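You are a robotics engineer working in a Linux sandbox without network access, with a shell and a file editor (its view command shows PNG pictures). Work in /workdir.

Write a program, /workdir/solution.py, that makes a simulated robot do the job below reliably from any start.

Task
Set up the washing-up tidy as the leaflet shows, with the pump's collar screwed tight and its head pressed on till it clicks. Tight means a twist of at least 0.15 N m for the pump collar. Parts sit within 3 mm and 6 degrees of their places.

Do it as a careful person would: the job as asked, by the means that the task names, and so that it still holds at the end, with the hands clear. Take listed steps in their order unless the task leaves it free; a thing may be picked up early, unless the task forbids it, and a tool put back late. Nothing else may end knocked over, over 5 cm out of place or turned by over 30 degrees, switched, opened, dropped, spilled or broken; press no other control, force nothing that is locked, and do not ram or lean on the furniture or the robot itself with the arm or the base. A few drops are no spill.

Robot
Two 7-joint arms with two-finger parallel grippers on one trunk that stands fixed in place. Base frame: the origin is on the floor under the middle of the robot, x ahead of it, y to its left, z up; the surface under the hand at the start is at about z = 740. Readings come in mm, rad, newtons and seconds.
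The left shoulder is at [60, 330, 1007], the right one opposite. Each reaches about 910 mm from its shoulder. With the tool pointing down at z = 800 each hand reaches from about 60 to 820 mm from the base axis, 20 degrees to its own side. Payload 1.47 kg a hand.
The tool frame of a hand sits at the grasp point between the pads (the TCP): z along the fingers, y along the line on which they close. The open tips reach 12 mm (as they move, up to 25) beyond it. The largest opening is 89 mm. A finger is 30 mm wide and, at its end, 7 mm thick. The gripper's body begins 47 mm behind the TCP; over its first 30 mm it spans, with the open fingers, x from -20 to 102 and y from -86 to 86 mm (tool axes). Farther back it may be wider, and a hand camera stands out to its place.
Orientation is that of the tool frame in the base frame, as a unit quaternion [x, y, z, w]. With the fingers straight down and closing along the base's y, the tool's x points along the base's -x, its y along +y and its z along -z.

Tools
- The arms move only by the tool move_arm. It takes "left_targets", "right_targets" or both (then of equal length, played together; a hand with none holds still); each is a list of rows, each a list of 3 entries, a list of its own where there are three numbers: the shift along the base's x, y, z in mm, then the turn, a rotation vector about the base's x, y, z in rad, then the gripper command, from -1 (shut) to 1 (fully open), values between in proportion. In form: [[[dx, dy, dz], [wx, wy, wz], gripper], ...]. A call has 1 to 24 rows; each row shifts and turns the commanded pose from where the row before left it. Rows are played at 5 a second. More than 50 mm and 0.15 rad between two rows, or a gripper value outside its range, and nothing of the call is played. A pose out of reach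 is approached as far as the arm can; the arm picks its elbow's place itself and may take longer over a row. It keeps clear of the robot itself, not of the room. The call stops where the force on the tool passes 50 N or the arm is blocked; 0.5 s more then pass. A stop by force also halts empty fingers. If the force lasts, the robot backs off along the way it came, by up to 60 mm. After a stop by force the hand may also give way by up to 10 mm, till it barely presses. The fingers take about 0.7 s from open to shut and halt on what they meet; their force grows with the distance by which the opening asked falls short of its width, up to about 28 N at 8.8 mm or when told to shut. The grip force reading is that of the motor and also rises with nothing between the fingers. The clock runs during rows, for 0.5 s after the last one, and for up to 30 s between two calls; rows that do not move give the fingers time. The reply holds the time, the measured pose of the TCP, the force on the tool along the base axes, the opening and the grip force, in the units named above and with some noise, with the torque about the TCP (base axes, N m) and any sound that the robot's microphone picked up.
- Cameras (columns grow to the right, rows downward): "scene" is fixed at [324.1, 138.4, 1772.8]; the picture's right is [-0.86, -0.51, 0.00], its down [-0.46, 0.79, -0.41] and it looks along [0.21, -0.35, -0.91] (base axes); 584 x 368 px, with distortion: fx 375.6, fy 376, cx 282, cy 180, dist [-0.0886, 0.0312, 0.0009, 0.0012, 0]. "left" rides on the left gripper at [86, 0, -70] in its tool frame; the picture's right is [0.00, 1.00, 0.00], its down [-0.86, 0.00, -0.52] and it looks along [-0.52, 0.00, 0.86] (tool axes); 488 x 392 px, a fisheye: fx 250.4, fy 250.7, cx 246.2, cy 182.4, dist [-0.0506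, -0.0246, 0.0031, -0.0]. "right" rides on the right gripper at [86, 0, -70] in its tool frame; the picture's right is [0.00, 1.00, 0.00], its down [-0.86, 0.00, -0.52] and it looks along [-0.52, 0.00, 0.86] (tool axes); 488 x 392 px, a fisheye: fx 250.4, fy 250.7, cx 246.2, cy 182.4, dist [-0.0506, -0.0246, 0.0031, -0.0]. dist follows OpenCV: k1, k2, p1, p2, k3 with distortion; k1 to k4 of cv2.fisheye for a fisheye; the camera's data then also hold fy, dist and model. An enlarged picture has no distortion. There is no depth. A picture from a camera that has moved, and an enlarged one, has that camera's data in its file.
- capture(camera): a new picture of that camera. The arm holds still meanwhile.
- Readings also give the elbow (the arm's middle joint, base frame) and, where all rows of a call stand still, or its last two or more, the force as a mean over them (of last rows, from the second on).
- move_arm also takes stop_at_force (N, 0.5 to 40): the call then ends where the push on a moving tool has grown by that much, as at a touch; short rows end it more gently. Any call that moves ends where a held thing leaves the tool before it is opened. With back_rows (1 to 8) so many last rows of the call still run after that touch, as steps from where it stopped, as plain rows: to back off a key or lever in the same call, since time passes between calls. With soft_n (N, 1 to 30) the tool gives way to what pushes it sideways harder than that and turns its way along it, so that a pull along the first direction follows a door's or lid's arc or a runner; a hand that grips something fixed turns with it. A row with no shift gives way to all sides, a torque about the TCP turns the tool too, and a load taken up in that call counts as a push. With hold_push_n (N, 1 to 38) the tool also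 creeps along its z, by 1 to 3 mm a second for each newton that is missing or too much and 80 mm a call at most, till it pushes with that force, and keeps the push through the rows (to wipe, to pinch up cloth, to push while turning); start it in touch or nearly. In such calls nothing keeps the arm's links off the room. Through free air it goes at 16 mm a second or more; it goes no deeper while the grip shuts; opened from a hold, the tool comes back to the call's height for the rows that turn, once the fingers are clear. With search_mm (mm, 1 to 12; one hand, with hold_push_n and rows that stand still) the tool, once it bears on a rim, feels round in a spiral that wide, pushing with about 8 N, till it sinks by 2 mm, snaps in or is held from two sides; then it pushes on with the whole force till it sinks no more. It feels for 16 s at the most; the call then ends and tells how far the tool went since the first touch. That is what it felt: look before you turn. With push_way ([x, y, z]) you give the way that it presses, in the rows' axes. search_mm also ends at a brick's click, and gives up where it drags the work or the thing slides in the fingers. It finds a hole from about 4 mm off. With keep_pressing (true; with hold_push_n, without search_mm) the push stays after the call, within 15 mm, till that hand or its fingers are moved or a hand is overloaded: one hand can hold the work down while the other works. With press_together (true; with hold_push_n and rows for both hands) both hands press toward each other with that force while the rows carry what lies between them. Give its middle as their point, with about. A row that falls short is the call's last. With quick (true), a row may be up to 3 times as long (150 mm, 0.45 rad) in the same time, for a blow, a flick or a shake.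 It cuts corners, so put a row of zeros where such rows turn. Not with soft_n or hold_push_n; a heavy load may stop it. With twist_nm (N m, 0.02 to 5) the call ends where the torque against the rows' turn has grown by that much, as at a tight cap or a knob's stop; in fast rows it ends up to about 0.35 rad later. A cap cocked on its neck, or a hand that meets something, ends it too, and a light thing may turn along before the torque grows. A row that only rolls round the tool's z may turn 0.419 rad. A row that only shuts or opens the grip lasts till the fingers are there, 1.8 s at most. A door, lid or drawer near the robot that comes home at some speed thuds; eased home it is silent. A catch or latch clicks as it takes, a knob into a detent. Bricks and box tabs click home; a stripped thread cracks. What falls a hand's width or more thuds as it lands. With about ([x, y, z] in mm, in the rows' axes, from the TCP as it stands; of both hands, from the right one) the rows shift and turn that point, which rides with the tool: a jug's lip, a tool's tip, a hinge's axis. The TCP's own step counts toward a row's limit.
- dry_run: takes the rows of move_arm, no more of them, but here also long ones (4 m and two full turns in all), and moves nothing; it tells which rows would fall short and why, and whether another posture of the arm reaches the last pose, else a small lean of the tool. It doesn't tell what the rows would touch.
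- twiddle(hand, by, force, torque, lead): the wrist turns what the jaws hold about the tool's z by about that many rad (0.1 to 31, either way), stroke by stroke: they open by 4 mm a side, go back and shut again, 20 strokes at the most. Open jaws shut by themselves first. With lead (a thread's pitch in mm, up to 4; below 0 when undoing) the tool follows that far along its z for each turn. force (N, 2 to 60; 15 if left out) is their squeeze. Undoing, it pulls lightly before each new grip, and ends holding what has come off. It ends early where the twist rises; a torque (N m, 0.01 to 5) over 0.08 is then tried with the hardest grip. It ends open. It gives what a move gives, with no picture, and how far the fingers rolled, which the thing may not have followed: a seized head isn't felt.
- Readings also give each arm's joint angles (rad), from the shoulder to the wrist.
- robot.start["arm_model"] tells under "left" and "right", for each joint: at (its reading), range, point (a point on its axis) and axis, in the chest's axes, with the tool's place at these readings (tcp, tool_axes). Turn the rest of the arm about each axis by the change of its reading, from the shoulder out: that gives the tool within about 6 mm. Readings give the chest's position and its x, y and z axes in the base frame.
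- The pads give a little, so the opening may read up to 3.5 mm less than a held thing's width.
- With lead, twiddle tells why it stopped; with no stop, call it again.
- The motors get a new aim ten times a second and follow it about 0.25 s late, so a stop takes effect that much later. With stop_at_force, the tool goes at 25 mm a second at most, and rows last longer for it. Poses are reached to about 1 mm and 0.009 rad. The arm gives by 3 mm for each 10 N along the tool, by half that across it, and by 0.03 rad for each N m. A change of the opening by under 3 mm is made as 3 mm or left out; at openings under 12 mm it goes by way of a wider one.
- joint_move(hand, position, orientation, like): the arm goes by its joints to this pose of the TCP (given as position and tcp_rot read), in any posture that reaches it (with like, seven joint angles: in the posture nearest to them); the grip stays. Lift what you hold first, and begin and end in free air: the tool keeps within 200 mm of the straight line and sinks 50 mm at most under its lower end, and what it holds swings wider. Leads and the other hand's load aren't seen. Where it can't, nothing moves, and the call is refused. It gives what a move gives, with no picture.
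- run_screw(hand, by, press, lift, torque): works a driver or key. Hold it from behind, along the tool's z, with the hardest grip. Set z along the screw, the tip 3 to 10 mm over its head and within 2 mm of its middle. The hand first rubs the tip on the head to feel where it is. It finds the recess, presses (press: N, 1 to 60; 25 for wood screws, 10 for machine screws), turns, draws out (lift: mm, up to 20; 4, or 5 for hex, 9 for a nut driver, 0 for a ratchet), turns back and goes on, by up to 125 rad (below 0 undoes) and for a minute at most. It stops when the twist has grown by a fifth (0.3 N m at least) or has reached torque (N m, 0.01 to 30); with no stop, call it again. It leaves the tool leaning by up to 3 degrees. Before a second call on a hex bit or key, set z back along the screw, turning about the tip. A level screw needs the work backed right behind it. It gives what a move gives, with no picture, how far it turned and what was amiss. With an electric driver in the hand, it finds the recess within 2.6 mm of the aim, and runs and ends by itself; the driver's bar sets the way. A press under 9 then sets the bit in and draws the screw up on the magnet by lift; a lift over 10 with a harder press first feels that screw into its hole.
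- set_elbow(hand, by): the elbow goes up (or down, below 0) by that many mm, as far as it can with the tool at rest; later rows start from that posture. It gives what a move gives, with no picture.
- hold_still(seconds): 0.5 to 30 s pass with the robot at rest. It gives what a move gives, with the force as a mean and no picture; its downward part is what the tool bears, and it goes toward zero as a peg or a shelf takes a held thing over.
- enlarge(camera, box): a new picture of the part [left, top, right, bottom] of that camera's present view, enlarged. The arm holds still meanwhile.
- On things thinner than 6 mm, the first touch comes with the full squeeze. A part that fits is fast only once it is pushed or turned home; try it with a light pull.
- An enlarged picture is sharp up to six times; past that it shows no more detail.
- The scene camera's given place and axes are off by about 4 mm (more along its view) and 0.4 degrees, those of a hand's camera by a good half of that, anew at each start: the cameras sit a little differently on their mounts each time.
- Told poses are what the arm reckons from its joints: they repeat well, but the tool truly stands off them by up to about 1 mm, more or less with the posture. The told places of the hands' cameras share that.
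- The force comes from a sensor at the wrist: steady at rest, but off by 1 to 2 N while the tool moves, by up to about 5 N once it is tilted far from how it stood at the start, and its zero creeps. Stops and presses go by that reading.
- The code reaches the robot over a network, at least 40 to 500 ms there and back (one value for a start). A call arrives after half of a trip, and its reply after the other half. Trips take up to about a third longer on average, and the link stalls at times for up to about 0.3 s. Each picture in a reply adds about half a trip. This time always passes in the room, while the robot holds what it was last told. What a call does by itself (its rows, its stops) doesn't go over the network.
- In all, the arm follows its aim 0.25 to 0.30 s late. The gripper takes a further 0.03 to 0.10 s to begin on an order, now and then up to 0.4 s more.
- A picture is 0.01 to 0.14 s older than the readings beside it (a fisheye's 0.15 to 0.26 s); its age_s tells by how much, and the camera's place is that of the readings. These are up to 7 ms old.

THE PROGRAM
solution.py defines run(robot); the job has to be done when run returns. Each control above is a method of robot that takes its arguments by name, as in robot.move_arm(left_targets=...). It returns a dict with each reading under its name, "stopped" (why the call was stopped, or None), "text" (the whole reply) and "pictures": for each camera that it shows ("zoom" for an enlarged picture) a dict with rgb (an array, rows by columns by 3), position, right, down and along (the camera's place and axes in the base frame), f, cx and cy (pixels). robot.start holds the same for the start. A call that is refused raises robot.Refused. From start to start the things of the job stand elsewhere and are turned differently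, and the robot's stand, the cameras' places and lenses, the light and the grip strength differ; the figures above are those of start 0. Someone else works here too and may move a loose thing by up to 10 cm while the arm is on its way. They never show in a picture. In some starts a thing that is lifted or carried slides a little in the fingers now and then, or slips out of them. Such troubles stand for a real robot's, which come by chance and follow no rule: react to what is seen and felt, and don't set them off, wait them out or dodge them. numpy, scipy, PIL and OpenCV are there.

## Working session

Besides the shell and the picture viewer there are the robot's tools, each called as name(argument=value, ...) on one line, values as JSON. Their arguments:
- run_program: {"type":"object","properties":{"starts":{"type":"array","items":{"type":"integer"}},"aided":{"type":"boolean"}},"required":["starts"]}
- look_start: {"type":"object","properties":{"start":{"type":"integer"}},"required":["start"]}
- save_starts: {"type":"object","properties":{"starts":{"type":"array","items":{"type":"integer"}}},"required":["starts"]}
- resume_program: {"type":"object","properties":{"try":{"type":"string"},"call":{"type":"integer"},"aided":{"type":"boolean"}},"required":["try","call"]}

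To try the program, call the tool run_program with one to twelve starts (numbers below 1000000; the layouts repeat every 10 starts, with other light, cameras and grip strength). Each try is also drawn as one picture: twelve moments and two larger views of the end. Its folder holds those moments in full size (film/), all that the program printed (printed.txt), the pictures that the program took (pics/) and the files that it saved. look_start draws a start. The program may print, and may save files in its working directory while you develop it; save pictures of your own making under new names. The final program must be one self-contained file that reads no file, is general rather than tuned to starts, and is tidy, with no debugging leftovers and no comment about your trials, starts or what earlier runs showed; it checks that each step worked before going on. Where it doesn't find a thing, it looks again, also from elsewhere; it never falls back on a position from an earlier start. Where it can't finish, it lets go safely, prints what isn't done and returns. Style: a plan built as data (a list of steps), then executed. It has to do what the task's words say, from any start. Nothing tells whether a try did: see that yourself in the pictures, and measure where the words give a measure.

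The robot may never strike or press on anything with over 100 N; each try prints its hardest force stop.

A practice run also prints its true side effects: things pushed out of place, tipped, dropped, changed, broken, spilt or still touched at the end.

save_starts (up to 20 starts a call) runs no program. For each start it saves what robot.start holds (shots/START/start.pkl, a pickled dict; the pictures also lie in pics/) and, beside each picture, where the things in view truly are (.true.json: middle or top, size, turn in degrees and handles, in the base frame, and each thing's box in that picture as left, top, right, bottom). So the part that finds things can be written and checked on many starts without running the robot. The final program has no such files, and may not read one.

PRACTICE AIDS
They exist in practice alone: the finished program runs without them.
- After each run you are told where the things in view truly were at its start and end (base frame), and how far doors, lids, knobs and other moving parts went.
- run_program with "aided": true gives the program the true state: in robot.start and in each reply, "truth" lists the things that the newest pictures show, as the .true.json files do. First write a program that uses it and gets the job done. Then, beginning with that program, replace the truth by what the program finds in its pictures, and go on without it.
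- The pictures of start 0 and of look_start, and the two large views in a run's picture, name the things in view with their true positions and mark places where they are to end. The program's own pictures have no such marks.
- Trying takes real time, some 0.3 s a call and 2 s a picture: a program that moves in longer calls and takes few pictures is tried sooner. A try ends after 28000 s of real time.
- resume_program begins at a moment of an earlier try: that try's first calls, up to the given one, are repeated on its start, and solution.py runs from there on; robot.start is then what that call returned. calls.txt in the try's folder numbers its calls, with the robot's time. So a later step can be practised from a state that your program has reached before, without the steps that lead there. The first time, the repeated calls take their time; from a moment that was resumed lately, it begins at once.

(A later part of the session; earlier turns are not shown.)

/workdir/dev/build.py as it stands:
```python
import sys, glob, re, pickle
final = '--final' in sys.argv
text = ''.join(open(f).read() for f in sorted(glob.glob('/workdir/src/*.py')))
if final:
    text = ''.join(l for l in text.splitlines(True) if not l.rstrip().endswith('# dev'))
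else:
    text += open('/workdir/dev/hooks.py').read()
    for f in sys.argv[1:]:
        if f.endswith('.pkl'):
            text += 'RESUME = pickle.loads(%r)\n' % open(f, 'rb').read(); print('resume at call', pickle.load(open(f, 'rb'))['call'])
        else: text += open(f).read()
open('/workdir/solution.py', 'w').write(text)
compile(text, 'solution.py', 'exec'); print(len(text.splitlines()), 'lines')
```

```bash
cd /workdir && cat src/g_rig.py
```

```text
# ---------------------------------------------------------------- moving and looking

UNSEEN = TABLE + 235                # till the bench has been looked over, things are taken to stand this high
WALLS = np.array([420, -595])       # the bench's back and side wall, from the tray's middle


class Setback(Exception):
    """Something didn't go as meant; the step is taken up anew."""


class Refusal(Setback):
    """The robot refused a call."""


class NoWay(Setback):
    """No hand can get at a part, or bring it on."""


class Rig:
    """The robot with its arms, and what is known of the things on the bench."""

    def __init__(self, robot):
        self.robot, self.things = robot, make_things()
        self.seats = make_seats(self.things)
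        self.arms = [Arm(hand, robot.start) for hand in ('left', 'right')]
        self.floor = UNSEEN     # the hands stay above this
        self.settled = True
        self.clicks = 0         # how many have been heard

    def forget(self):
        """Drops all that has been found out about the things and the cameras."""
        self.floor = UNSEEN
        for thing in vars(self.things).values():
            thing.pose = thing.last = None
        for arm in self.arms:
            arm.mount = np.eye(4)

    @contextmanager
    def keeping_above(self, floor):
        former, self.floor = self.floor, floor
        try:
            yield
        finally:
            self.floor = former

    def other(self, arm):
        return self.arms[arm is self.arms[0]]

    def placed(self, *but):
        """The things whose poses are known, but for these."""
        return [thing for thing in vars(self.things).values() if thing.pose is not None and thing not in but]

    def seats_of(self, thing):
        """Those seats and holders of a thing whose places are known."""
        return [seat for seat in vars(self.seats).values() if seat.part is thing and {seat.base, seat.frame} <= set(self.placed())]

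    def homes(self, thing):
        """For each of them, the poses in which it may be there."""
        return [seat.likely_poses for seat in self.seats_of(thing)]

    def room(self, arm, *but, parked=False):
        """The arm's surroundings without its load and the things named, if need be with the other arm taken as parked."""
        other = self.other(arm)
        balls = other.balls((PARKED if parked else other.joints)[None])[0]
        return Room(self.placed(arm.held, *but), balls, self.floor, self.walls(arm))

    def walls(self, arm):
        """Where the walls are; till the tray shows that, the arm goes no farther out than it has to."""
        if self.things.tray.pose is not None:
            return WALLS + self.things.tray.pose[:2, 3]
        limbs = arm.limb_balls(arm.joints[None])[0]
        return 950, min(-520, (limbs[:, 1] - limbs[:, 3]).min() - FAR)

    def call(self, control, **arguments):
        """Runs a control that gives readings, and tells why it was stopped, if it was."""
        try:
            reply = getattr(self.robot, control)(**arguments)
        except self.robot.Refused as refusal:
            log('   refused', control, refusal)  # dev
            raise Refusal(f'{control} was refused: {refusal}') from refusal
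        watch_reply(self, control, arguments, reply)  # dev
        self.settled = control == 'hold_still'
        self.clicks += any(word in reply['text'].partition('heard:')[2] for word in ('snap', 'click'))
        for arm in self.arms:
            arm.read(reply)
        for arm in self.arms:
            if arm.held and arm.opening < 2:
                thing, arm.held = arm.held, None
                thing.lose()
                raise Setback(f'the {thing.name} slipped out of the fingers')
        return reply['stopped']

    def play(self, arm, rows, **options):
        """Plays (shift, turn) rows with the gripper as it is told to be."""
        rows = [[list(map(float, shift)), list(map(float, turn)), arm.order] for shift, turn in rows]
        for first in range(0, len(rows), 24):
            stopped = self.call('move_arm', **{f'{arm.hand}_targets': rows[first:first + 24]}, **options)
            if stopped:
                return stopped
        return None

    def slide(self, arm, target, step=20.0, **options):
        """Moves the tool along a straight line, by `step` mm a row."""
        twist = twist_between(arm.tool, target, np.zeros(3))
        count = int(max(length(twist[:3]) / step, length(twist[3:]) / 0.08)) + 1
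        return self.play(arm, [(twist[:3] / count, twist[3:] / count)] * count, **options)

    def open_to(self, arm, opening):
        arm.held, arm.order = None, float(np.clip(opening / 44 - 1, -1, 1))
        self.play(arm, [(np.zeros(3), np.zeros(3))])

    def take_posture(self, arm, joints, tool=None, halvings=2):
        tool = arm.tools(joints[None])[0] if tool is None else tool
        try:
            stopped = self.call('joint_move', hand=arm.hand, position=tool[:3, 3].tolist(), like=joints.tolist(),
                                orientation=Rotation.from_matrix(tool[:3, :3]).as_quat().tolist())
        except Refusal:
            if not halvings:
                raise
            self.take_posture(arm, (arm.joints + joints) / 2, halvings=halvings - 1)
            return self.take_posture(arm, joints, tool, halvings - 1)
        if np.abs(arm.joints - joints).max() > 0.25: log('   posture', np.round(joints, 2), 'got', arm.joints)  # dev
        if stopped:
            raise Setback(f'the {arm.hand} arm was stopped on its way: {stopped}')

    def follow(self, arm, route, tool=None):
        """Goes through these postures; with a load by short legs, which can't cut the curves of the planned way."""
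        if arm.held:
            route = [joints for leg in itertools.pairwise([arm.joints, *route]) for joints in short_legs(arm, *leg)]
        for joints in route[:-1]:
            self.take_posture(arm, joints)
        self.take_posture(arm, route[-1], tool)

    def park(self, arm):
        if np.abs(arm.joints - PARKED)[:6].max() > 0.1:
            route = find_route(arm, self.room(arm), np.append(PARKED[:6], np.clip(arm.joints[6], -2.5, 2.5)))
            if route is None:
                raise Setback(f'the {arm.hand} arm has no free way back')
            self.follow(arm, route)

    def travel(self, arm, tool, work):
        """Brings the tool through free air to a pose from which it can slide on to the pose `work`."""
        at_work, _ = arm.solve(work[None])
        (joints,), _ = arm.solve(tool[None], at_work)
        if self.room(arm).to_other_arm(arm.balls(np.vstack([at_work, np.linspace(arm.joints, joints, 12)]))).min() < 60:
            self.park(self.other(arm))
        route = find_route(arm, self.room(arm), joints)
        if route is None:
            self.park(self.other(arm))
            route = find_route(arm, self.room(arm), joints)
        if route is None:
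            raise Setback(f'the {arm.hand} arm has no free way there')
        self.follow(arm, route, tool)

    def snap(self, arm, points):
        """An enlarged picture of these points from where the camera is, or None if it doesn't face them."""
        lens, local = arm.lens, carry(inv(arm.tool @ CAMERA), points)
        angle = angle_between(local, Z)
        bent = angle * (1 + sum(k * angle ** (2 * i + 2) for i, k in enumerate(lens['dist'])))
        pixels = unit(local[:, :2]) * (lens['f'] * bent)[:, None] + (lens['cx'], lens['cy'])
        centre, half = (pixels.min(axis=0) + pixels.max(axis=0)) / 2, np.clip(np.ptp(pixels, axis=0).max() / 2, 30, 150)
        size = np.array(lens['rgb'].shape[1::-1])
        if (centre < 0).any() or (centre > size).any():
            return None
        centre = np.clip(centre, half + 1, size - half - 1)
        if not self.settled:
            self.call('hold_still', seconds=0.5)
        reply = self.robot.enlarge(camera=arm.hand, box=[int(v) for v in (*(centre - half), *(centre + half))])
        balls = np.vstack([each.balls(each.joints[None], loaded=False)[0] for each in self.arms])
        return View(reply['pictures']['zoom'], arm, balls)

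    def watch(self, arm, points, unlike=(), but=(), distances=(270, 370, 470), steepness=0.72):
        """Brings the camera to where it sees the points well, and tells whether it got there."""
        room = self.room(arm)
        for joints in plan_view(arm, room, self.room(arm, *but), points, unlike, distances, steepness):
            if np.array_equal(joints, arm.joints):
                return True
            route = find_route(arm, room, joints)
            if route:
                self.follow(arm, route)
                return True
        return False
```

```bash
cd /workdir && export OMP_NUM_THREADS=1 OPENBLAS_NUM_THREADS=1 && python3 dev/build.py && (timeout 500 python3 dev/sim.py 0 0 0 3 2>&1 | tail -8); python3 dev/build.py --final && python3 dev/lint.py; wc solution.py
```

```text
2410 lines
0 OK   24s {'route s': 1.7, 'calls': 201, 'joint moves': 97} []
1 OK   28s {'route s': 2.3, 'calls': 218, 'joint moves': 104} []
2 OK   22s {'route s': 2.6, 'calls': 204, 'joint moves': 100, 'tight': [(17, ''), (19, 'L')]} []
2302 lines
unused top: ['run']
stored only: set()
shadows __init__ {'corners'}
shadows hidden {'corners'}
UNDEFINED room {'parked'}
longest line 140 over 140: 0
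[]
  2302  14710 118661 solution.py
```

run_program(starts=[160,161,162,163,164,165,166,167,168,169])

```text
start 160: the program ran to its end; ended at 955 s after 471 calls; force stops 0; side effects: none; picture: runs/061_start160/film.png
truly, at the start (base frame, mm): sponge cradle middle [460.0, -304.0, 771.0], turned 124.0 degrees; brush dish middle [616.0, -305.0, 763.0], turned -90.0 degrees; palm brush middle [766.0, -261.0, 773.0], turned -93.0 degrees; square flask middle [546.0, 151.0, 810.0], turned -166.0 degrees; pump barrel middle [651.0, 95.0, 823.0], turned -90.0 degrees; cloth rail middle [704.0, -100.0, 823.0], turned -90.0 degrees; pump collar middle [803.0, -93.0, 749.0], turned -58.0 degrees; pump head middle [748.0, 75.0, 751.0], turned -24.0 degrees; tidy tray middle [561.0, -90.0, 762.0], turned -90.0 degrees; tidy parts board middle [586.0, -90.0, 767.0], turned -90.0 degrees
truly, at the end (base frame, mm): sponge cradle middle [548.0, -90.0, 780.0], turned 90.0 degrees; brush dish middle [548.0, -171.0, 772.0], turned -87.0 degrees; palm brush middle [548.0, -172.0, 800.0], turned 56.0 degrees; square flask middle [561.0, -8.0, 819.0], turned -89.0 degrees; pump barrel middle [561.0, -7.0, 843.0], turned 60.0 degrees; cloth rail middle [598.0, -125.0, 828.0], turned 90.0 degrees; pump collar middle [561.0, -8.0, 876.0], turned -3.0 degrees; pump head middle [561.0, -25.0, 914.0], turned -90.0 degrees
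stand the brush in its dish: the fingers missed the palm brush
The washing-up tidy is set up.

start 161: the program ran to its end; ended at 749 s after 430 calls; force stops 0; side effects: none; picture: runs/061_start161/film.png
truly, at the start (base frame, mm): sponge cradle middle [492.0, -235.0, 771.0], turned 97.0 degrees; brush dish middle [616.0, -205.0, 763.0], turned -90.0 degrees; palm brush middle [698.0, -176.0, 786.0], turned -84.0 degrees; square flask middle [585.0, 205.0, 810.0], turned -5.0 degrees; pump barrel middle [651.0, 195.0, 823.0], turned -90.0 degrees; cloth rail middle [704.0, 0.0, 823.0], turned -90.0 degrees; pump collar middle [742.0, 175.0, 749.0], turned 40.0 degrees; pump head middle [672.0, 29.0, 761.0], turned 88.0 degrees; tidy tray middle [561.0, 10.0, 762.0], turned -90.0 degrees; tidy parts board middle [586.0, 10.0, 767.0], turned -90.0 degrees
truly, at the end (base frame, mm): sponge cradle middle [548.0, 11.0, 780.0], turned -90.0 degrees; brush dish middle [549.0, -71.0, 772.0], turned -58.0 degrees; palm brush middle [547.0, -71.0, 800.0], turned 84.0 degrees; square flask middle [561.0, 93.0, 819.0], turned 1.0 degrees; pump barrel middle [561.0, 92.0, 843.0], turned -72.0 degrees; cloth rail middle [598.0, -25.0, 828.0], turned -90.0 degrees; pump collar middle [561.0, 93.0, 876.0], turned 81.0 degrees; pump head middle [561.0, 75.0, 914.0], turned -90.0 degrees
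The washing-up tidy is set up.

start 162: the program ran to its end; ended at 826 s after 483 calls; force stops 0; side effects: none; picture: runs/061_start162/film.png
truly, at the start (base frame, mm): sponge cradle middle [466.0, -341.0, 771.0], turned -111.0 degrees; brush dish middle [601.0, -260.0, 763.0], turned 168.0 degrees; palm brush middle [768.0, -261.0, 779.0], turned -13.0 degrees; square flask middle [561.0, 264.0, 766.0], turned -159.0 degrees; pump barrel middle [651.0, 95.0, 823.0], turned -90.0 degrees; cloth rail middle [704.0, -100.0, 823.0], turned -90.0 degrees; pump collar middle [688.0, -201.0, 759.0], turned 108.0 degrees; pump head middle [666.0, -62.0, 761.0], turned -90.0 degrees; tidy tray middle [561.0, -90.0, 762.0], turned -90.0 degrees; tidy parts board middle [586.0, -90.0, 767.0], turned -90.0 degrees; tidy leaflet middle [877.0, -368.0, 873.0], turned -89.0 degrees
truly, at the end (base frame, mm): sponge cradle middle [548.0, -90.0, 780.0], turned 90.0 degrees; brush dish middle [548.0, -173.0, 772.0], turned -132.0 degrees; palm brush middle [548.0, -172.0, 800.0], turned 111.0 degrees; square flask middle [561.0, -8.0, 819.0], turned 1.0 degrees; pump barrel middle [562.0, -8.0, 843.0], turned -170.0 degrees; cloth rail middle [598.0, -125.0, 828.0], turned 90.0 degrees; pump collar middle [561.0, -8.0, 876.0], turned 106.0 degrees; pump head middle [562.0, -26.0, 914.0], turned -90.0 degrees
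The washing-up tidy is set up.

start 163: the program ran to its end; ended at 1050 s after 570 calls; force stops 0; side effects: none; picture: runs/061_start163/film.png
truly, at the start (base frame, mm): sponge cradle middle [427.0, -84.0, 766.0], turned -132.0 degrees; brush dish middle [643.0, -241.0, 763.0], turned 75.0 degrees; palm brush middle [716.0, -176.0, 786.0], turned -117.0 degrees; square flask middle [541.0, 160.0, 810.0], turned -84.0 degrees; pump barrel middle [651.0, 145.0, 823.0], turned -90.0 degrees; cloth rail middle [704.0, -50.0, 823.0], turned -90.0 degrees; pump collar middle [709.0, 119.0, 759.0], turned 129.0 degrees; pump head middle [793.0, 23.0, 751.0], turned -173.0 degrees; tidy tray middle [561.0, -40.0, 762.0], turned -90.0 degrees; tidy parts board middle [586.0, -40.0, 767.0], turned -90.0 degrees
truly, at the end (base frame, mm): sponge cradle middle [549.0, -41.0, 780.0], turned 90.0 degrees; brush dish middle [549.0, -122.0, 772.0], turned -136.0 degrees; palm brush middle [548.0, -120.0, 800.0], turned -150.0 degrees; square flask middle [561.0, 42.0, 819.0], turned 91.0 degrees; pump barrel middle [561.0, 41.0, 843.0], turned -164.0 degrees; cloth rail middle [598.0, -75.0, 828.0], turned -90.0 degrees; pump collar middle [561.0, 42.0, 876.0], turned 74.0 degrees; pump head middle [561.0, 24.0, 914.0], turned -90.0 degrees
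stand the cloth rail in its holes: the cloth rail slipped out of the fingers
set the cloth rail upright: the cloth rail has come off
The washing-up tidy is set up.

start 164: the program ran to its end; ended at 873 s after 438 calls; force stops 0; side effects: none; picture: runs/061_start164/film.png
truly, at the start (base frame, mm): sponge cradle middle [538.0, -250.0, 771.0], turned -18.0 degrees; brush dish middle [773.0, 35.0, 753.0], turned 82.0 degrees; palm brush middle [645.0, -180.0, 786.0], turned -32.0 degrees; square flask middle [575.0, 270.0, 810.0], turned -65.0 degrees; pump barrel middle [651.0, 195.0, 823.0], turned -90.0 degrees; cloth rail middle [704.0, 0.0, 823.0], turned -90.0 degrees; pump collar middle [736.0, 138.0, 754.0], turned -104.0 degrees; pump head middle [657.0, 104.0, 761.0], turned -4.0 degrees; red tape gun middle [390.0, 744.0, 769.0], turned 10.0 degrees; tidy tray middle [561.0, 10.0, 762.0], turned -90.0 degrees; brown carton right top flap middle [448.0, 965.0, 744.0], turned to -0.0 degrees (shut 90.0, open 0.0); tidy parts board middle [586.0, 10.0, 767.0], turned -90.0 degrees; brown carton right wall middle [366.0, 965.0, 744.0], turned to 2.0 degrees (shut 90.0, open 0.0); brown carton back top flap middle [452.0, 995.0, 751.0], turned to 0.0 degrees (shut 90.0, open 0.0)
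truly, at the end (base frame, mm): sponge cradle middle [549.0, 11.0, 780.0], turned -90.0 degrees; brush dish middle [548.0, -71.0, 772.0], turned -112.0 degrees; palm brush middle [549.0, -71.0, 800.0], turned 122.0 degrees; square flask middle [562.0, 92.0, 819.0], turned -90.0 degrees; pump barrel middle [562.0, 93.0, 843.0], turned 136.0 degrees; cloth rail middle [598.0, -24.0, 828.0], turned -90.0 degrees; pump collar middle [562.0, 92.0, 876.0], turned -99.0 degrees; pump head middle [562.0, 75.0, 914.0], turned -89.0 degrees
truly, parts that move: brown carton right top flap turns from 90 (shut) to 0 (open) degrees: -0 at the start, -0 to -0 on the way, -0 at the end; brown carton right wall turns from 90 (shut) to 0 (open) degrees: 2 at the start, 2 to 2 on the way, 2 at the end; brown carton back top flap turns from 90 (shut) to 0 (open) degrees: 0 at the start, 0 to 0 on the way, 0 at the end
The washing-up tidy is set up.

start 165: the program ran to its end; ended at 701 s after 411 calls; force stops 0; side effects: none; picture: runs/061_start165/film.png
truly, at the start (base frame, mm): sponge cradle middle [481.0, -45.0, 767.0], turned -85.0 degrees; brush dish middle [666.0, -305.0, 763.0], turned -90.0 degrees; palm brush middle [745.0, -281.0, 786.0], turned -127.0 degrees; square flask middle [638.0, 88.0, 810.0], turned 23.0 degrees; pump barrel middle [701.0, 95.0, 823.0], turned -90.0 degrees; cloth rail middle [754.0, -100.0, 823.0], turned -90.0 degrees; pump collar middle [711.0, -160.0, 759.0], turned -88.0 degrees; pump head middle [876.0, -21.0, 751.0], turned -7.0 degrees; tidy tray middle [611.0, -90.0, 762.0], turned -90.0 degrees; tidy parts board middle [636.0, -90.0, 767.0], turned -90.0 degrees
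truly, at the end (base frame, mm): sponge cradle middle [599.0, -90.0, 780.0], turned -90.0 degrees; brush dish middle [599.0, -171.0, 772.0], turned 57.0 degrees; palm brush middle [599.0, -172.0, 800.0], turned 11.0 degrees; square flask middle [611.0, -8.0, 819.0], turned 90.0 degrees; pump barrel middle [611.0, -8.0, 843.0], turned -94.0 degrees; cloth rail middle [648.0, -125.0, 828.0], turned -90.0 degrees; pump collar middle [611.0, -8.0, 876.0], turned 151.0 degrees; pump head middle [611.0, -26.0, 914.0], turned -90.0 degrees
stand the brush in its dish: the palm brush is not where it was
The washing-up tidy is set up.

start 166: the program ran to its end; ended at 871 s after 431 calls; force stops 0; side effects: none; picture: runs/061_start166/film.png
truly, at the start (base frame, mm): sponge cradle middle [479.0, -146.0, 771.0], turned -129.0 degrees; brush dish middle [616.0, -155.0, 763.0], turned -90.0 degrees; palm brush middle [689.0, -70.0, 786.0], turned -99.0 degrees; square flask middle [569.0, 290.0, 810.0], turned -85.0 degrees; pump barrel middle [651.0, 245.0, 823.0], turned -90.0 degrees; cloth rail middle [704.0, 50.0, 823.0], turned -90.0 degrees; pump collar middle [707.0, 265.0, 759.0], turned 93.0 degrees; pump head middle [789.0, 45.0, 751.0], turned 120.0 degrees; tidy tray middle [561.0, 60.0, 762.0], turned -90.0 degrees; tidy parts board middle [586.0, 60.0, 767.0], turned -90.0 degrees
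truly, at the end (base frame, mm): sponge cradle middle [549.0, 59.0, 780.0], turned -90.0 degrees; brush dish middle [548.0, -22.0, 772.0], turned 1.0 degrees; palm brush middle [549.0, -22.0, 800.0], turned -75.0 degrees; square flask middle [561.0, 142.0, 819.0], turned -179.0 degrees; pump barrel middle [562.0, 142.0, 843.0], turned 115.0 degrees; cloth rail middle [598.0, 25.0, 828.0], turned -90.0 degrees; pump collar middle [561.0, 142.0, 876.0], turned -121.0 degrees; pump head middle [562.0, 124.0, 914.0], turned -90.0 degrees
The washing-up tidy is set up.

start 167: the program ran to its end; ended at 868 s after 458 calls; force stops 0; side effects: none; picture: runs/061_start167/film.png
truly, at the start (base frame, mm): sponge cradle middle [424.0, -158.0, 766.0], turned -159.0 degrees; brush dish middle [616.0, -255.0, 763.0], turned -90.0 degrees; palm brush middle [680.0, -238.0, 786.0], turned -85.0 degrees; square flask middle [625.0, 314.0, 766.0], turned 121.0 degrees; pump barrel middle [651.0, 145.0, 823.0], turned -90.0 degrees; cloth rail middle [704.0, -50.0, 823.0], turned -90.0 degrees; pump collar middle [789.0, 20.0, 749.0], turned -152.0 degrees; pump head middle [715.0, 156.0, 761.0], turned -70.0 degrees; red tape gun middle [390.0, 694.0, 769.0], turned 10.0 degrees; tidy tray middle [561.0, -40.0, 762.0], turned -90.0 degrees; tidy parts board middle [586.0, -40.0, 767.0], turned -90.0 degrees
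truly, at the end (base frame, mm): sponge cradle middle [549.0, -40.0, 780.0], turned 90.0 degrees; brush dish middle [548.0, -122.0, 772.0], turned -165.0 degrees; palm brush middle [548.0, -122.0, 800.0], turned 81.0 degrees; square flask middle [561.0, 43.0, 819.0], turned 90.0 degrees; pump barrel middle [561.0, 43.0, 843.0], turned -89.0 degrees; cloth rail middle [598.0, -75.0, 828.0], turned 90.0 degrees; pump collar middle [561.0, 43.0, 876.0], turned 176.0 degrees; pump head middle [561.0, 25.0, 914.0], turned -90.0 degrees
The washing-up tidy is set up.

start 168: the program ran to its end; ended at 901 s after 506 calls; force stops 0; side effects: none; picture: runs/061_start168/film.png
truly, at the start (base frame, mm): sponge cradle middle [489.0, -425.0, 766.0], turned -47.0 degrees; brush dish middle [718.0, -357.0, 763.0], turned 129.0 degrees; palm brush middle [765.0, -246.0, 778.0], turned -94.0 degrees; square flask middle [576.0, 22.0, 810.0], turned -85.0 degrees; pump barrel middle [651.0, 45.0, 823.0], turned -90.0 degrees; cloth rail middle [704.0, -150.0, 823.0], turned -90.0 degrees; pump collar middle [746.0, 65.0, 749.0], turned -171.0 degrees; pump head middle [663.0, -200.0, 761.0], turned 109.0 degrees; tidy tray middle [561.0, -140.0, 762.0], turned -90.0 degrees; tidy parts board middle [586.0, -140.0, 767.0], turned -90.0 degrees
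truly, at the end (base frame, mm): sponge cradle middle [548.0, -140.0, 780.0], turned 90.0 degrees; brush dish middle [548.0, -222.0, 772.0], turned 106.0 degrees; palm brush middle [549.0, -222.0, 800.0], turned 17.0 degrees; square flask middle [561.0, -58.0, 819.0], turned -179.0 degrees; pump barrel middle [562.0, -58.0, 843.0], turned -3.0 degrees; cloth rail middle [598.0, -174.0, 828.0], turned -90.0 degrees; pump collar middle [561.0, -58.0, 876.0], turned -13.0 degrees; pump head middle [562.0, -76.0, 914.0], turned -90.0 degrees; tidy tray middle [561.0, -140.0, 762.0], turned -90.0 degrees; red tape gun middle [390.0, 594.0, 769.0], turned 10.0 degrees
set the cloth rail upright: the cloth rail does not stay straight
The washing-up tidy is set up.

start 169: the program ran to its end; ended at 778 s after 454 calls; force stops 0; side effects: none; picture: runs/061_start169/film.png
truly, at the start (base frame, mm): sponge cradle middle [444.0, 2.0, 770.0], turned -113.0 degrees; brush dish middle [616.0, -205.0, 763.0], turned -90.0 degrees; palm brush middle [671.0, -140.0, 786.0], turned -90.0 degrees; square flask middle [629.0, 371.0, 766.0], turned 75.0 degrees; pump barrel middle [651.0, 195.0, 823.0], turned -90.0 degrees; cloth rail middle [704.0, 0.0, 823.0], turned -90.0 degrees; pump collar middle [709.0, 212.0, 759.0], turned -3.0 degrees; pump head middle [666.0, 38.0, 761.0], turned -90.0 degrees; tidy tray middle [561.0, 10.0, 762.0], turned -90.0 degrees; tidy parts board middle [586.0, 10.0, 767.0], turned -90.0 degrees
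truly, at the end (base frame, mm): sponge cradle middle [549.0, 10.0, 780.0], turned -90.0 degrees; brush dish middle [549.0, -71.0, 772.0], turned 66.0 degrees; palm brush middle [548.0, -72.0, 800.0], turned 121.0 degrees; square flask middle [561.0, 92.0, 819.0], turned 91.0 degrees; pump barrel middle [561.0, 92.0, 843.0], turned 151.0 degrees; cloth rail middle [598.0, -25.0, 828.0], turned -90.0 degrees; pump collar middle [561.0, 92.0, 876.0], turned 179.0 degrees; pump head middle [561.0, 74.0, 914.0], turned -90.0 degrees
press the pump head on till it clicks: the pump head is not where it was
The washing-up tidy is set up.
```

```bash
cd /workdir && cp solution.py old/final_b.py && rm -rf old/src_b && cp -r src old/src_b
```

```text
(no output)
```

View /workdir/runs/061_start163/film.png

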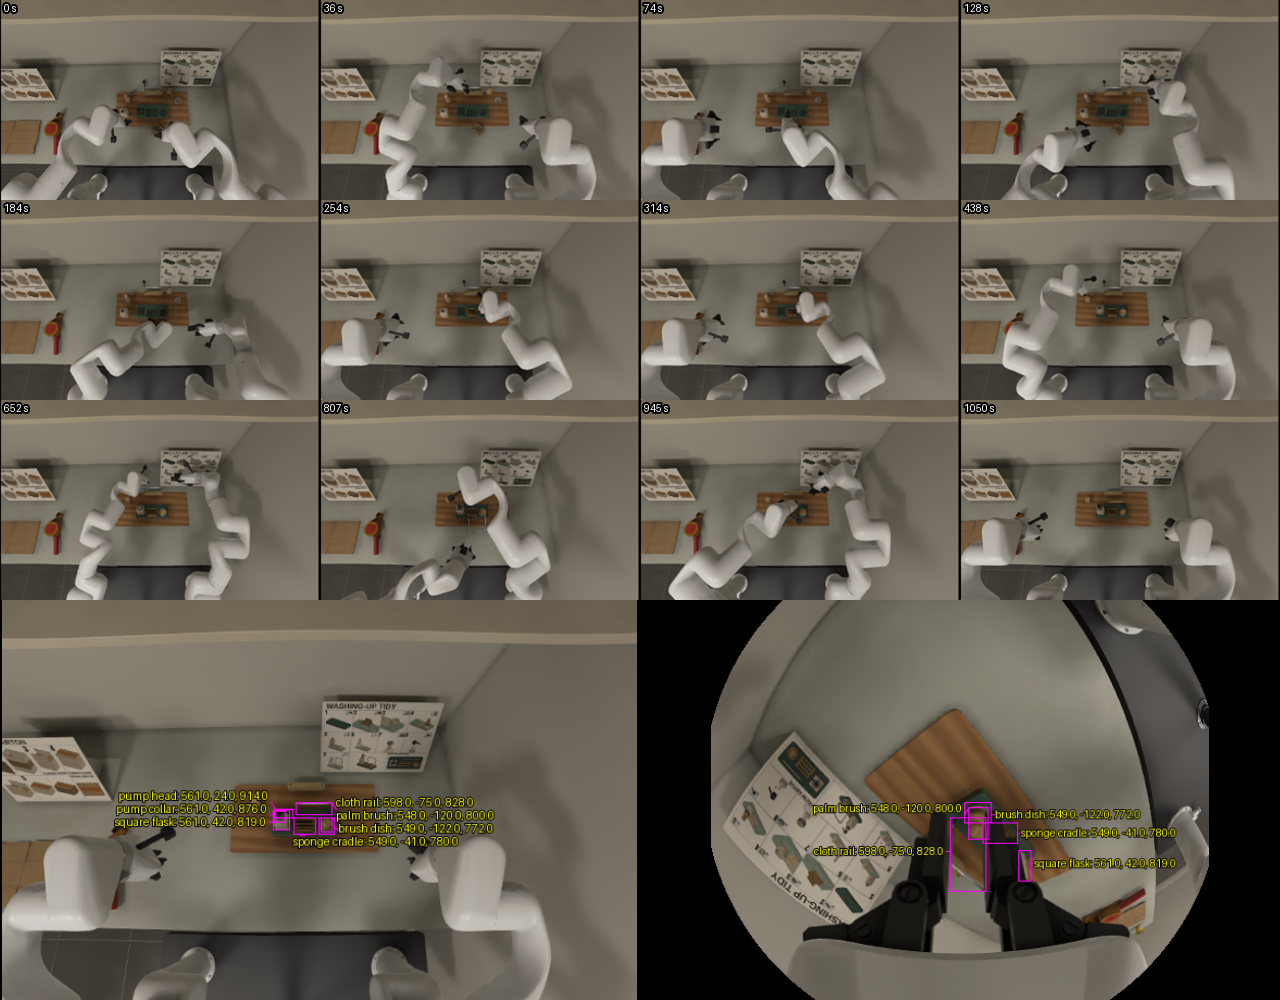

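View /workdir/runs/061_start168/film.png

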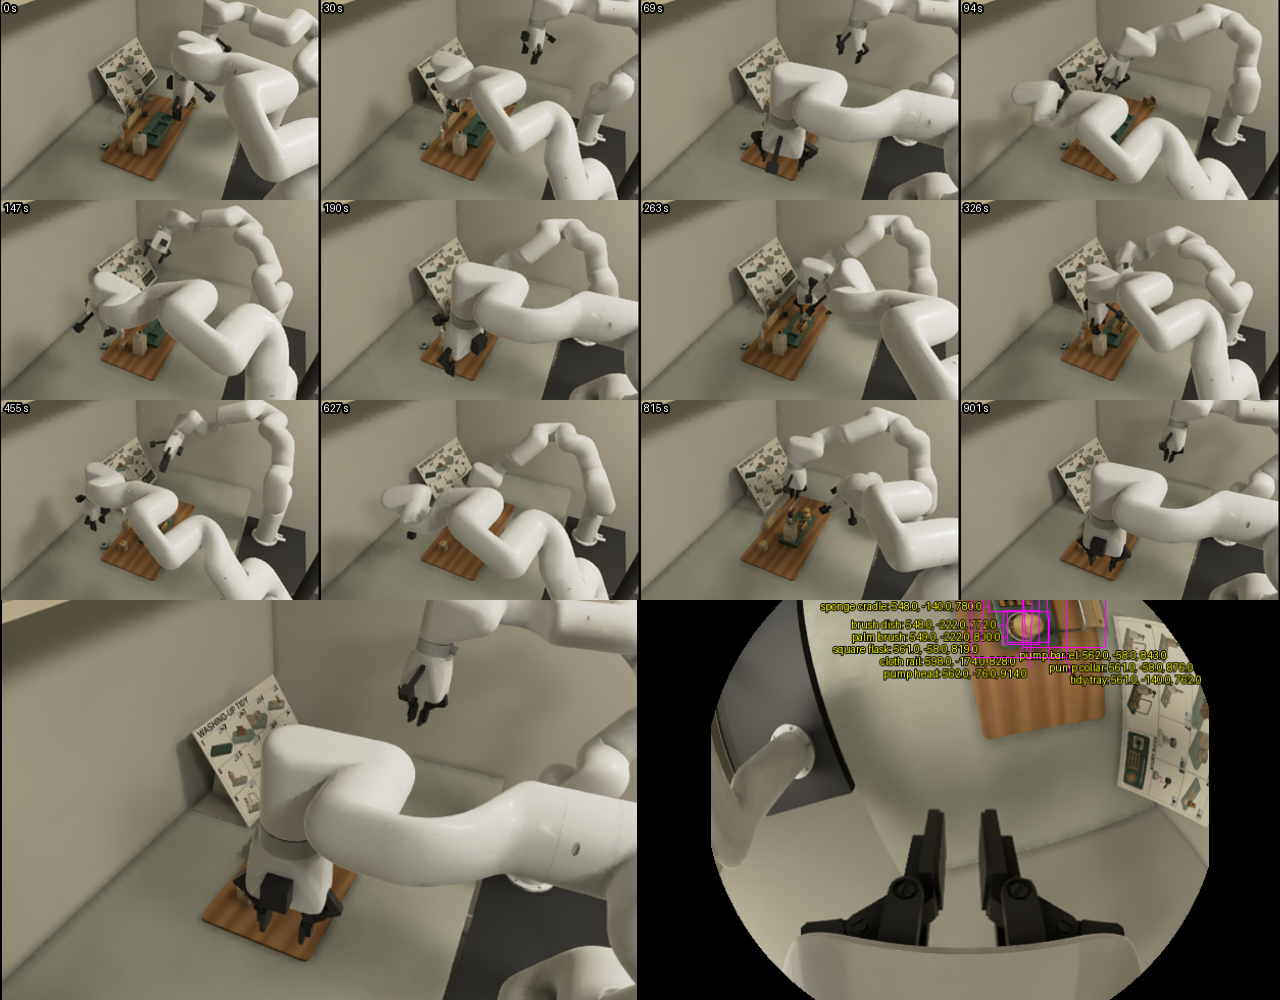

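```bash
cd /workdir && python3 dev/build.py
```

```text
2410 lines
```

run_program(starts=[170,171,172,173,174,175,176,177,178,179,180,185])

```text
start 170: the program ran to its end; ended at 792 s after 486 calls; force stops 0; side effects: none; picture: runs/062_start170/film.png
truly, at the start (base frame, mm): sponge cradle middle [460.0, -304.0, 771.0], turned 124.0 degrees; brush dish middle [616.0, -305.0, 763.0], turned -90.0 degrees; palm brush middle [766.0, -261.0, 773.0], turned -93.0 degrees; square flask middle [546.0, 151.0, 810.0], turned -166.0 degrees; pump barrel middle [651.0, 95.0, 823.0], turned -90.0 degrees; cloth rail middle [704.0, -100.0, 823.0], turned -90.0 degrees; pump collar middle [803.0, -93.0, 749.0], turned -58.0 degrees; pump head middle [748.0, 75.0, 751.0], turned -24.0 degrees; tidy tray middle [561.0, -90.0, 762.0], turned -90.0 degrees; tidy parts board middle [586.0, -90.0, 767.0], turned -90.0 degrees
truly, at the end (base frame, mm): sponge cradle middle [549.0, -89.0, 780.0], turned -90.0 degrees; brush dish middle [549.0, -171.0, 772.0], turned 146.0 degrees; palm brush middle [549.0, -173.0, 800.0], turned 155.0 degrees; square flask middle [561.0, -8.0, 819.0], turned 1.0 degrees; pump barrel middle [561.0, -7.0, 843.0], turned -27.0 degrees; cloth rail middle [598.0, -125.0, 828.0], turned 90.0 degrees; pump collar middle [561.0, -8.0, 876.0], turned -151.0 degrees; pump head middle [561.0, -25.0, 914.0], turned -90.0 degrees
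set the brush dish into the round pocket: the brush dish is not where it was
The washing-up tidy is set up.

start 171: the program ran to its end; ended at 846 s after 474 calls; force stops 0; side effects: none; picture: runs/062_start171/film.png
truly, at the start (base frame, mm): sponge cradle middle [492.0, -235.0, 771.0], turned 97.0 degrees; brush dish middle [616.0, -205.0, 763.0], turned -90.0 degrees; palm brush middle [698.0, -176.0, 786.0], turned -84.0 degrees; square flask middle [585.0, 205.0, 810.0], turned -5.0 degrees; pump barrel middle [651.0, 195.0, 823.0], turned -90.0 degrees; cloth rail middle [704.0, 0.0, 823.0], turned -90.0 degrees; pump collar middle [742.0, 175.0, 749.0], turned 40.0 degrees; pump head middle [672.0, 29.0, 761.0], turned 88.0 degrees; red tape gun middle [390.0, 744.0, 769.0], turned 10.0 degrees; tidy tray middle [561.0, 10.0, 762.0], turned -90.0 degrees; brown carton right top flap middle [448.0, 965.0, 744.0], turned to -0.0 degrees (shut 90.0, open 0.0); brown carton right wall middle [366.0, 965.0, 744.0], turned to 2.0 degrees (shut 90.0, open 0.0); brown carton back top flap middle [452.0, 995.0, 751.0], turned to 0.0 degrees (shut 90.0, open 0.0); tidy parts board middle [586.0, 10.0, 767.0], turned -90.0 degrees; brown carton back wall middle [366.0, 995.0, 751.0], turned to 178.0 degrees (shut 90.0, open 0.0); brown carton right bottom flap middle [283.0, 965.0, 744.0], turned to -0.0 degrees (shut 90.0, open 0.0)
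truly, at the end (base frame, mm): sponge cradle middle [547.0, 10.0, 780.0], turned 90.0 degrees; brush dish middle [547.0, -72.0, 772.0], turned -13.0 degrees; palm brush middle [546.0, -72.0, 800.0], turned -35.0 degrees; square flask middle [560.0, 92.0, 819.0], turned 91.0 degrees; pump barrel middle [561.0, 92.0, 843.0], turned -92.0 degrees; cloth rail middle [597.0, -26.0, 828.0], turned -90.0 degrees; pump collar middle [560.0, 92.0, 876.0], turned -95.0 degrees; pump head middle [561.0, 74.0, 914.0], turned -90.0 degrees
truly, parts that move: brown carton right top flap turns from 90 (shut) to 0 (open) degrees: -0 at the start, -0 to -0 on the way, -0 at the end; brown carton right wall turns from 90 (shut) to 0 (open) degrees: 2 at the start, 2 to 2 on the way, 2 at the end; brown carton back top flap turns from 90 (shut) to 0 (open) degrees: 0 at the start, 0 to 0 on the way, 0 at the end; brown carton back wall turns from 90 (shut) to 0 (open) degrees: 178 at the start, 178 to 178 on the way, 178 at the end; brown carton right bottom flap turns from 90 (shut) to 0 (open) degrees: -0 at the start, -0 to -0 on the way, -0 at the end; brown carton back bottom flap turns from 90 (shut) to 0 (open) degrees: 0 at the start, 0 to 0 on the way, 0 at the end
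The washing-up tidy is set up.

start 172: the program ran to its end; ended at 748 s after 432 calls; force stops 0; side effects: none; picture: runs/062_start172/film.png
truly, at the start (base frame, mm): sponge cradle middle [466.0, -341.0, 771.0], turned -111.0 degrees; brush dish middle [601.0, -260.0, 763.0], turned 168.0 degrees; palm brush middle [768.0, -261.0, 779.0], turned -13.0 degrees; square flask middle [561.0, 264.0, 766.0], turned -159.0 degrees; pump barrel middle [651.0, 95.0, 823.0], turned -90.0 degrees; cloth rail middle [704.0, -100.0, 823.0], turned -90.0 degrees; pump collar middle [688.0, -201.0, 759.0], turned 108.0 degrees; pump head middle [666.0, -63.0, 761.0], turned -90.0 degrees; tidy tray middle [561.0, -90.0, 762.0], turned -90.0 degrees; tidy parts board middle [586.0, -90.0, 767.0], turned -90.0 degrees
truly, at the end (base frame, mm): sponge cradle middle [549.0, -90.0, 780.0], turned -90.0 degrees; brush dish middle [549.0, -172.0, 772.0], turned -3.0 degrees; palm brush middle [547.0, -172.0, 800.0], turned 120.0 degrees; square flask middle [562.0, -8.0, 819.0], turned 0.0 degrees; pump barrel middle [562.0, -9.0, 843.0], turned -2.0 degrees; cloth rail middle [598.0, -125.0, 828.0], turned 90.0 degrees; pump collar middle [562.0, -8.0, 876.0], turned -14.0 degrees; pump head middle [562.0, -26.0, 914.0], turned -90.0 degrees
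press the pump head on till it clicks: the right arm has no free way there
press the pump head on till it clicks: the right arm has no free way there
The washing-up tidy is set up.

start 173: the program ran to its end; ended at 737 s after 457 calls; force stops 0; side effects: none; picture: runs/062_start173/film.png
truly, at the start (base frame, mm): sponge cradle middle [427.0, -84.0, 766.0], turned -132.0 degrees; brush dish middle [643.0, -241.0, 763.0], turned 75.0 degrees; palm brush middle [716.0, -176.0, 786.0], turned -117.0 degrees; square flask middle [541.0, 160.0, 810.0], turned -84.0 degrees; pump barrel middle [651.0, 145.0, 823.0], turned -90.0 degrees; cloth rail middle [704.0, -50.0, 823.0], turned -90.0 degrees; pump collar middle [709.0, 119.0, 759.0], turned 129.0 degrees; pump head middle [793.0, 23.0, 751.0], turned -173.0 degrees; tidy tray middle [561.0, -40.0, 762.0], turned -90.0 degrees; tidy parts board middle [586.0, -40.0, 767.0], turned -90.0 degrees; tidy leaflet middle [872.0, -318.0, 873.0], turned -90.0 degrees
truly, at the end (base frame, mm): sponge cradle middle [548.0, -40.0, 780.0], turned -90.0 degrees; brush dish middle [549.0, -122.0, 772.0], turned -129.0 degrees; palm brush middle [549.0, -122.0, 800.0], turned -67.0 degrees; square flask middle [561.0, 42.0, 819.0], turned -89.0 degrees; pump barrel middle [562.0, 42.0, 843.0], turned -15.0 degrees; cloth rail middle [598.0, -75.0, 828.0], turned 90.0 degrees; pump collar middle [561.0, 42.0, 876.0], turned -162.0 degrees; pump head middle [562.0, 24.0, 914.0], turned -90.0 degrees
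The washing-up tidy is set up.

start 174: the program ran to its end; ended at 977 s after 457 calls; force stops 0; side effects: none; picture: runs/062_start174/film.png
truly, at the start (base frame, mm): sponge cradle middle [538.0, -250.0, 771.0], turned -18.0 degrees; brush dish middle [773.0, 35.0, 753.0], turned 82.0 degrees; palm brush middle [645.0, -180.0, 786.0], turned -32.0 degrees; square flask middle [575.0, 270.0, 810.0], turned -65.0 degrees; pump barrel middle [651.0, 195.0, 823.0], turned -90.0 degrees; cloth rail middle [704.0, 0.0, 823.0], turned -90.0 degrees; pump collar middle [736.0, 138.0, 754.0], turned -104.0 degrees; pump head middle [657.0, 104.0, 761.0], turned -4.0 degrees; tidy tray middle [561.0, 10.0, 762.0], turned -90.0 degrees; tidy parts board middle [586.0, 10.0, 767.0], turned -90.0 degrees
truly, at the end (base frame, mm): sponge cradle middle [549.0, 10.0, 780.0], turned -90.0 degrees; brush dish middle [548.0, -71.0, 772.0], turned -176.0 degrees; palm brush middle [549.0, -72.0, 800.0], turned 82.0 degrees; square flask middle [561.0, 92.0, 819.0], turned 1.0 degrees; pump barrel middle [561.0, 92.0, 843.0], turned -88.0 degrees; cloth rail middle [598.0, -25.0, 828.0], turned -90.0 degrees; pump collar middle [561.0, 92.0, 876.0], turned 170.0 degrees; pump head middle [562.0, 74.0, 914.0], turned -89.0 degrees
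set the brush dish into the round pocket: the brush dish slipped out of the fingers
The washing-up tidy is set up.

start 175: the program ran to its end; ended at 893 s after 455 calls; force stops 0; side effects: none; picture: runs/062_start175/film.png
truly, at the start (base frame, mm): sponge cradle middle [481.0, -45.0, 767.0], turned -85.0 degrees; brush dish middle [666.0, -305.0, 763.0], turned -90.0 degrees; palm brush middle [745.0, -281.0, 786.0], turned -127.0 degrees; square flask middle [638.0, 88.0, 810.0], turned 23.0 degrees; pump barrel middle [701.0, 95.0, 823.0], turned -90.0 degrees; cloth rail middle [754.0, -100.0, 823.0], turned -90.0 degrees; pump collar middle [711.0, -160.0, 759.0], turned -88.0 degrees; pump head middle [876.0, -21.0, 751.0], turned -7.0 degrees; tidy tray middle [611.0, -90.0, 762.0], turned -90.0 degrees; tidy parts board middle [636.0, -90.0, 767.0], turned -90.0 degrees
truly, at the end (base frame, mm): sponge cradle middle [599.0, -90.0, 780.0], turned 90.0 degrees; brush dish middle [599.0, -172.0, 772.0], turned -50.0 degrees; palm brush middle [599.0, -172.0, 800.0], turned -71.0 degrees; square flask middle [611.0, -8.0, 819.0], turned 90.0 degrees; pump barrel middle [612.0, -9.0, 843.0], turned -93.0 degrees; cloth rail middle [648.0, -125.0, 828.0], turned -90.0 degrees; pump collar middle [611.0, -8.0, 876.0], turned 171.0 degrees; pump head middle [612.0, -26.0, 914.0], turned -90.0 degrees
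The washing-up tidy is set up.

start 176: the program ran to its end; ended at 748 s after 433 calls; force stops 0; side effects: none; picture: runs/062_start176/film.png
truly, at the start (base frame, mm): sponge cradle middle [479.0, -146.0, 771.0], turned -129.0 degrees; brush dish middle [616.0, -155.0, 763.0], turned -90.0 degrees; palm brush middle [689.0, -70.0, 786.0], turned -99.0 degrees; square flask middle [569.0, 290.0, 810.0], turned -84.0 degrees; pump barrel middle [651.0, 245.0, 823.0], turned -90.0 degrees; cloth rail middle [704.0, 50.0, 823.0], turned -90.0 degrees; pump collar middle [707.0, 265.0, 759.0], turned 93.0 degrees; pump head middle [789.0, 45.0, 751.0], turned 120.0 degrees; tidy tray middle [561.0, 60.0, 762.0], turned -90.0 degrees; tidy parts board middle [586.0, 60.0, 767.0], turned -90.0 degrees
truly, at the end (base frame, mm): sponge cradle middle [548.0, 60.0, 780.0], turned 90.0 degrees; brush dish middle [548.0, -21.0, 772.0], turned 79.0 degrees; palm brush middle [549.0, -22.0, 800.0], turned -119.0 degrees; square flask middle [561.0, 143.0, 819.0], turned 0.0 degrees; pump barrel middle [560.0, 143.0, 843.0], turned -136.0 degrees; cloth rail middle [598.0, 25.0, 828.0], turned 90.0 degrees; pump collar middle [561.0, 143.0, 876.0], turned 110.0 degrees; pump head middle [560.0, 125.0, 914.0], turned -90.0 degrees
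The washing-up tidy is set up.

start 177: the program ran to its end; ended at 674 s after 406 calls; force stops 0; side effects: none; picture: runs/062_start177/film.png
truly, at the start (base frame, mm): sponge cradle middle [424.0, -158.0, 766.0], turned -159.0 degrees; brush dish middle [616.0, -255.0, 763.0], turned -90.0 degrees; palm brush middle [680.0, -238.0, 786.0], turned -85.0 degrees; square flask middle [625.0, 314.0, 766.0], turned 121.0 degrees; pump barrel middle [651.0, 145.0, 823.0], turned -90.0 degrees; cloth rail middle [704.0, -50.0, 823.0], turned -90.0 degrees; pump collar middle [789.0, 20.0, 749.0], turned -152.0 degrees; pump head middle [715.0, 156.0, 761.0], turned -70.0 degrees; tidy tray middle [561.0, -40.0, 762.0], turned -90.0 degrees; tidy parts board middle [586.0, -40.0, 767.0], turned -90.0 degrees
truly, at the end (base frame, mm): sponge cradle middle [548.0, -40.0, 780.0], turned -90.0 degrees; brush dish middle [549.0, -122.0, 772.0], turned 46.0 degrees; palm brush middle [549.0, -122.0, 800.0], turned 163.0 degrees; square flask middle [562.0, 42.0, 819.0], turned 91.0 degrees; pump barrel middle [562.0, 42.0, 843.0], turned 161.0 degrees; cloth rail middle [598.0, -75.0, 828.0], turned 90.0 degrees; pump collar middle [562.0, 42.0, 876.0], turned 13.0 degrees; pump head middle [562.0, 24.0, 914.0], turned -90.0 degrees
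The washing-up tidy is set up.

start 178: the program ran to its end; ended at 1008 s after 507 calls; force stops 0; side effects: none; picture: runs/062_start178/film.png
truly, at the start (base frame, mm): sponge cradle middle [489.0, -425.0, 766.0], turned -47.0 degrees; brush dish middle [718.0, -357.0, 763.0], turned 129.0 degrees; palm brush middle [765.0, -246.0, 778.0], turned -94.0 degrees; square flask middle [576.0, 22.0, 810.0], turned -85.0 degrees; pump barrel middle [651.0, 45.0, 823.0], turned -90.0 degrees; cloth rail middle [704.0, -150.0, 823.0], turned -90.0 degrees; pump collar middle [746.0, 65.0, 749.0], turned -171.0 degrees; pump head middle [663.0, -200.0, 761.0], turned 109.0 degrees; tidy tray middle [561.0, -140.0, 762.0], turned -90.0 degrees; tidy parts board middle [586.0, -140.0, 767.0], turned -90.0 degrees
truly, at the end (base frame, mm): sponge cradle middle [548.0, -140.0, 780.0], turned 89.0 degrees; brush dish middle [549.0, -221.0, 772.0], turned -4.0 degrees; palm brush middle [549.0, -222.0, 800.0], turned 139.0 degrees; square flask middle [562.0, -58.0, 819.0], turned 180.0 degrees; pump barrel middle [561.0, -57.0, 843.0], turned -122.0 degrees; cloth rail middle [598.0, -175.0, 828.0], turned 90.0 degrees; pump collar middle [562.0, -58.0, 876.0], turned -96.0 degrees; pump head middle [562.0, -74.0, 915.0], turned -90.0 degrees; tidy tray middle [561.0, -140.0, 762.0], turned -90.0 degrees; red tape gun middle [390.0, 594.0, 769.0], turned 10.0 degrees
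screw the collar on tight: the fingers missed the pump collar
The washing-up tidy is set up.

start 179: the program ran to its end; ended at 861 s after 447 calls; force stops 0; side effects: none; picture: runs/062_start179/film.png
truly, at the start (base frame, mm): sponge cradle middle [444.0, 2.0, 770.0], turned -113.0 degrees; brush dish middle [616.0, -205.0, 763.0], turned -90.0 degrees; palm brush middle [671.0, -140.0, 786.0], turned -90.0 degrees; square flask middle [629.0, 371.0, 766.0], turned 75.0 degrees; pump barrel middle [651.0, 195.0, 823.0], turned -90.0 degrees; cloth rail middle [704.0, 0.0, 823.0], turned -90.0 degrees; pump collar middle [709.0, 212.0, 759.0], turned -3.0 degrees; pump head middle [666.0, 38.0, 761.0], turned -90.0 degrees; tidy tray middle [561.0, 10.0, 762.0], turned -90.0 degrees; tidy parts board middle [586.0, 10.0, 767.0], turned -90.0 degrees
truly, at the end (base frame, mm): sponge cradle middle [548.0, 10.0, 780.0], turned 90.0 degrees; brush dish middle [549.0, -72.0, 772.0], turned 116.0 degrees; palm brush middle [549.0, -71.0, 800.0], turned 171.0 degrees; square flask middle [561.0, 92.0, 819.0], turned 91.0 degrees; pump barrel middle [561.0, 93.0, 843.0], turned -89.0 degrees; cloth rail middle [598.0, -25.0, 828.0], turned -90.0 degrees; pump collar middle [561.0, 92.0, 876.0], turned -116.0 degrees; pump head middle [561.0, 75.0, 914.0], turned -90.0 degrees
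screw the collar on tight: the pump collar slipped out of the fingers
The washing-up tidy is set up.

start 180: the program ran to its end; ended at 727 s after 456 calls; force stops 0; side effects: none; picture: runs/062_start180/film.png
truly, at the start (base frame, mm): sponge cradle middle [460.0, -304.0, 771.0], turned 124.0 degrees; brush dish middle [616.0, -305.0, 763.0], turned -90.0 degrees; palm brush middle [766.0, -261.0, 773.0], turned -93.0 degrees; square flask middle [546.0, 151.0, 810.0], turned -166.0 degrees; pump barrel middle [651.0, 95.0, 823.0], turned -90.0 degrees; cloth rail middle [704.0, -100.0, 823.0], turned -90.0 degrees; pump collar middle [803.0, -93.0, 749.0], turned -58.0 degrees; pump head middle [748.0, 75.0, 751.0], turned -24.0 degrees; tidy tray middle [561.0, -90.0, 762.0], turned -90.0 degrees; tidy parts board middle [586.0, -90.0, 767.0], turned -90.0 degrees
truly, at the end (base frame, mm): sponge cradle middle [549.0, -90.0, 780.0], turned -90.0 degrees; brush dish middle [549.0, -171.0, 772.0], turned 43.0 degrees; palm brush middle [548.0, -171.0, 800.0], turned 7.0 degrees; square flask middle [561.0, -8.0, 819.0], turned 1.0 degrees; pump barrel middle [562.0, -9.0, 843.0], turned -151.0 degrees; cloth rail middle [598.0, -125.0, 828.0], turned 90.0 degrees; pump collar middle [561.0, -8.0, 876.0], turned 142.0 degrees; pump head middle [562.0, -26.0, 914.0], turned -90.0 degrees
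The washing-up tidy is set up.

start 185: the program ran to its end; ended at 782 s after 490 calls; force stops 0; side effects: none; picture: runs/062_start185/film.png
truly, at the start (base frame, mm): sponge cradle middle [481.0, -45.0, 767.0], turned -85.0 degrees; brush dish middle [666.0, -305.0, 763.0], turned -90.0 degrees; palm brush middle [745.0, -281.0, 786.0], turned -127.0 degrees; square flask middle [638.0, 88.0, 810.0], turned 23.0 degrees; pump barrel middle [701.0, 95.0, 823.0], turned -90.0 degrees; cloth rail middle [754.0, -100.0, 823.0], turned -90.0 degrees; pump collar middle [711.0, -160.0, 759.0], turned -88.0 degrees; pump head middle [876.0, -21.0, 751.0], turned -7.0 degrees
truly, at the end (base frame, mm): sponge cradle middle [599.0, -89.0, 780.0], turned -90.0 degrees; brush dish middle [599.0, -171.0, 772.0], turned 160.0 degrees; palm brush middle [598.0, -171.0, 800.0], turned 179.0 degrees; square flask middle [611.0, -8.0, 819.0], turned 91.0 degrees; pump barrel middle [611.0, -8.0, 843.0], turned -117.0 degrees; cloth rail middle [648.0, -125.0, 828.0], turned -90.0 degrees; pump collar middle [611.0, -8.0, 876.0], turned 108.0 degrees; pump head middle [611.0, -25.0, 914.0], turned -91.0 degrees
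The washing-up tidy is set up.
```

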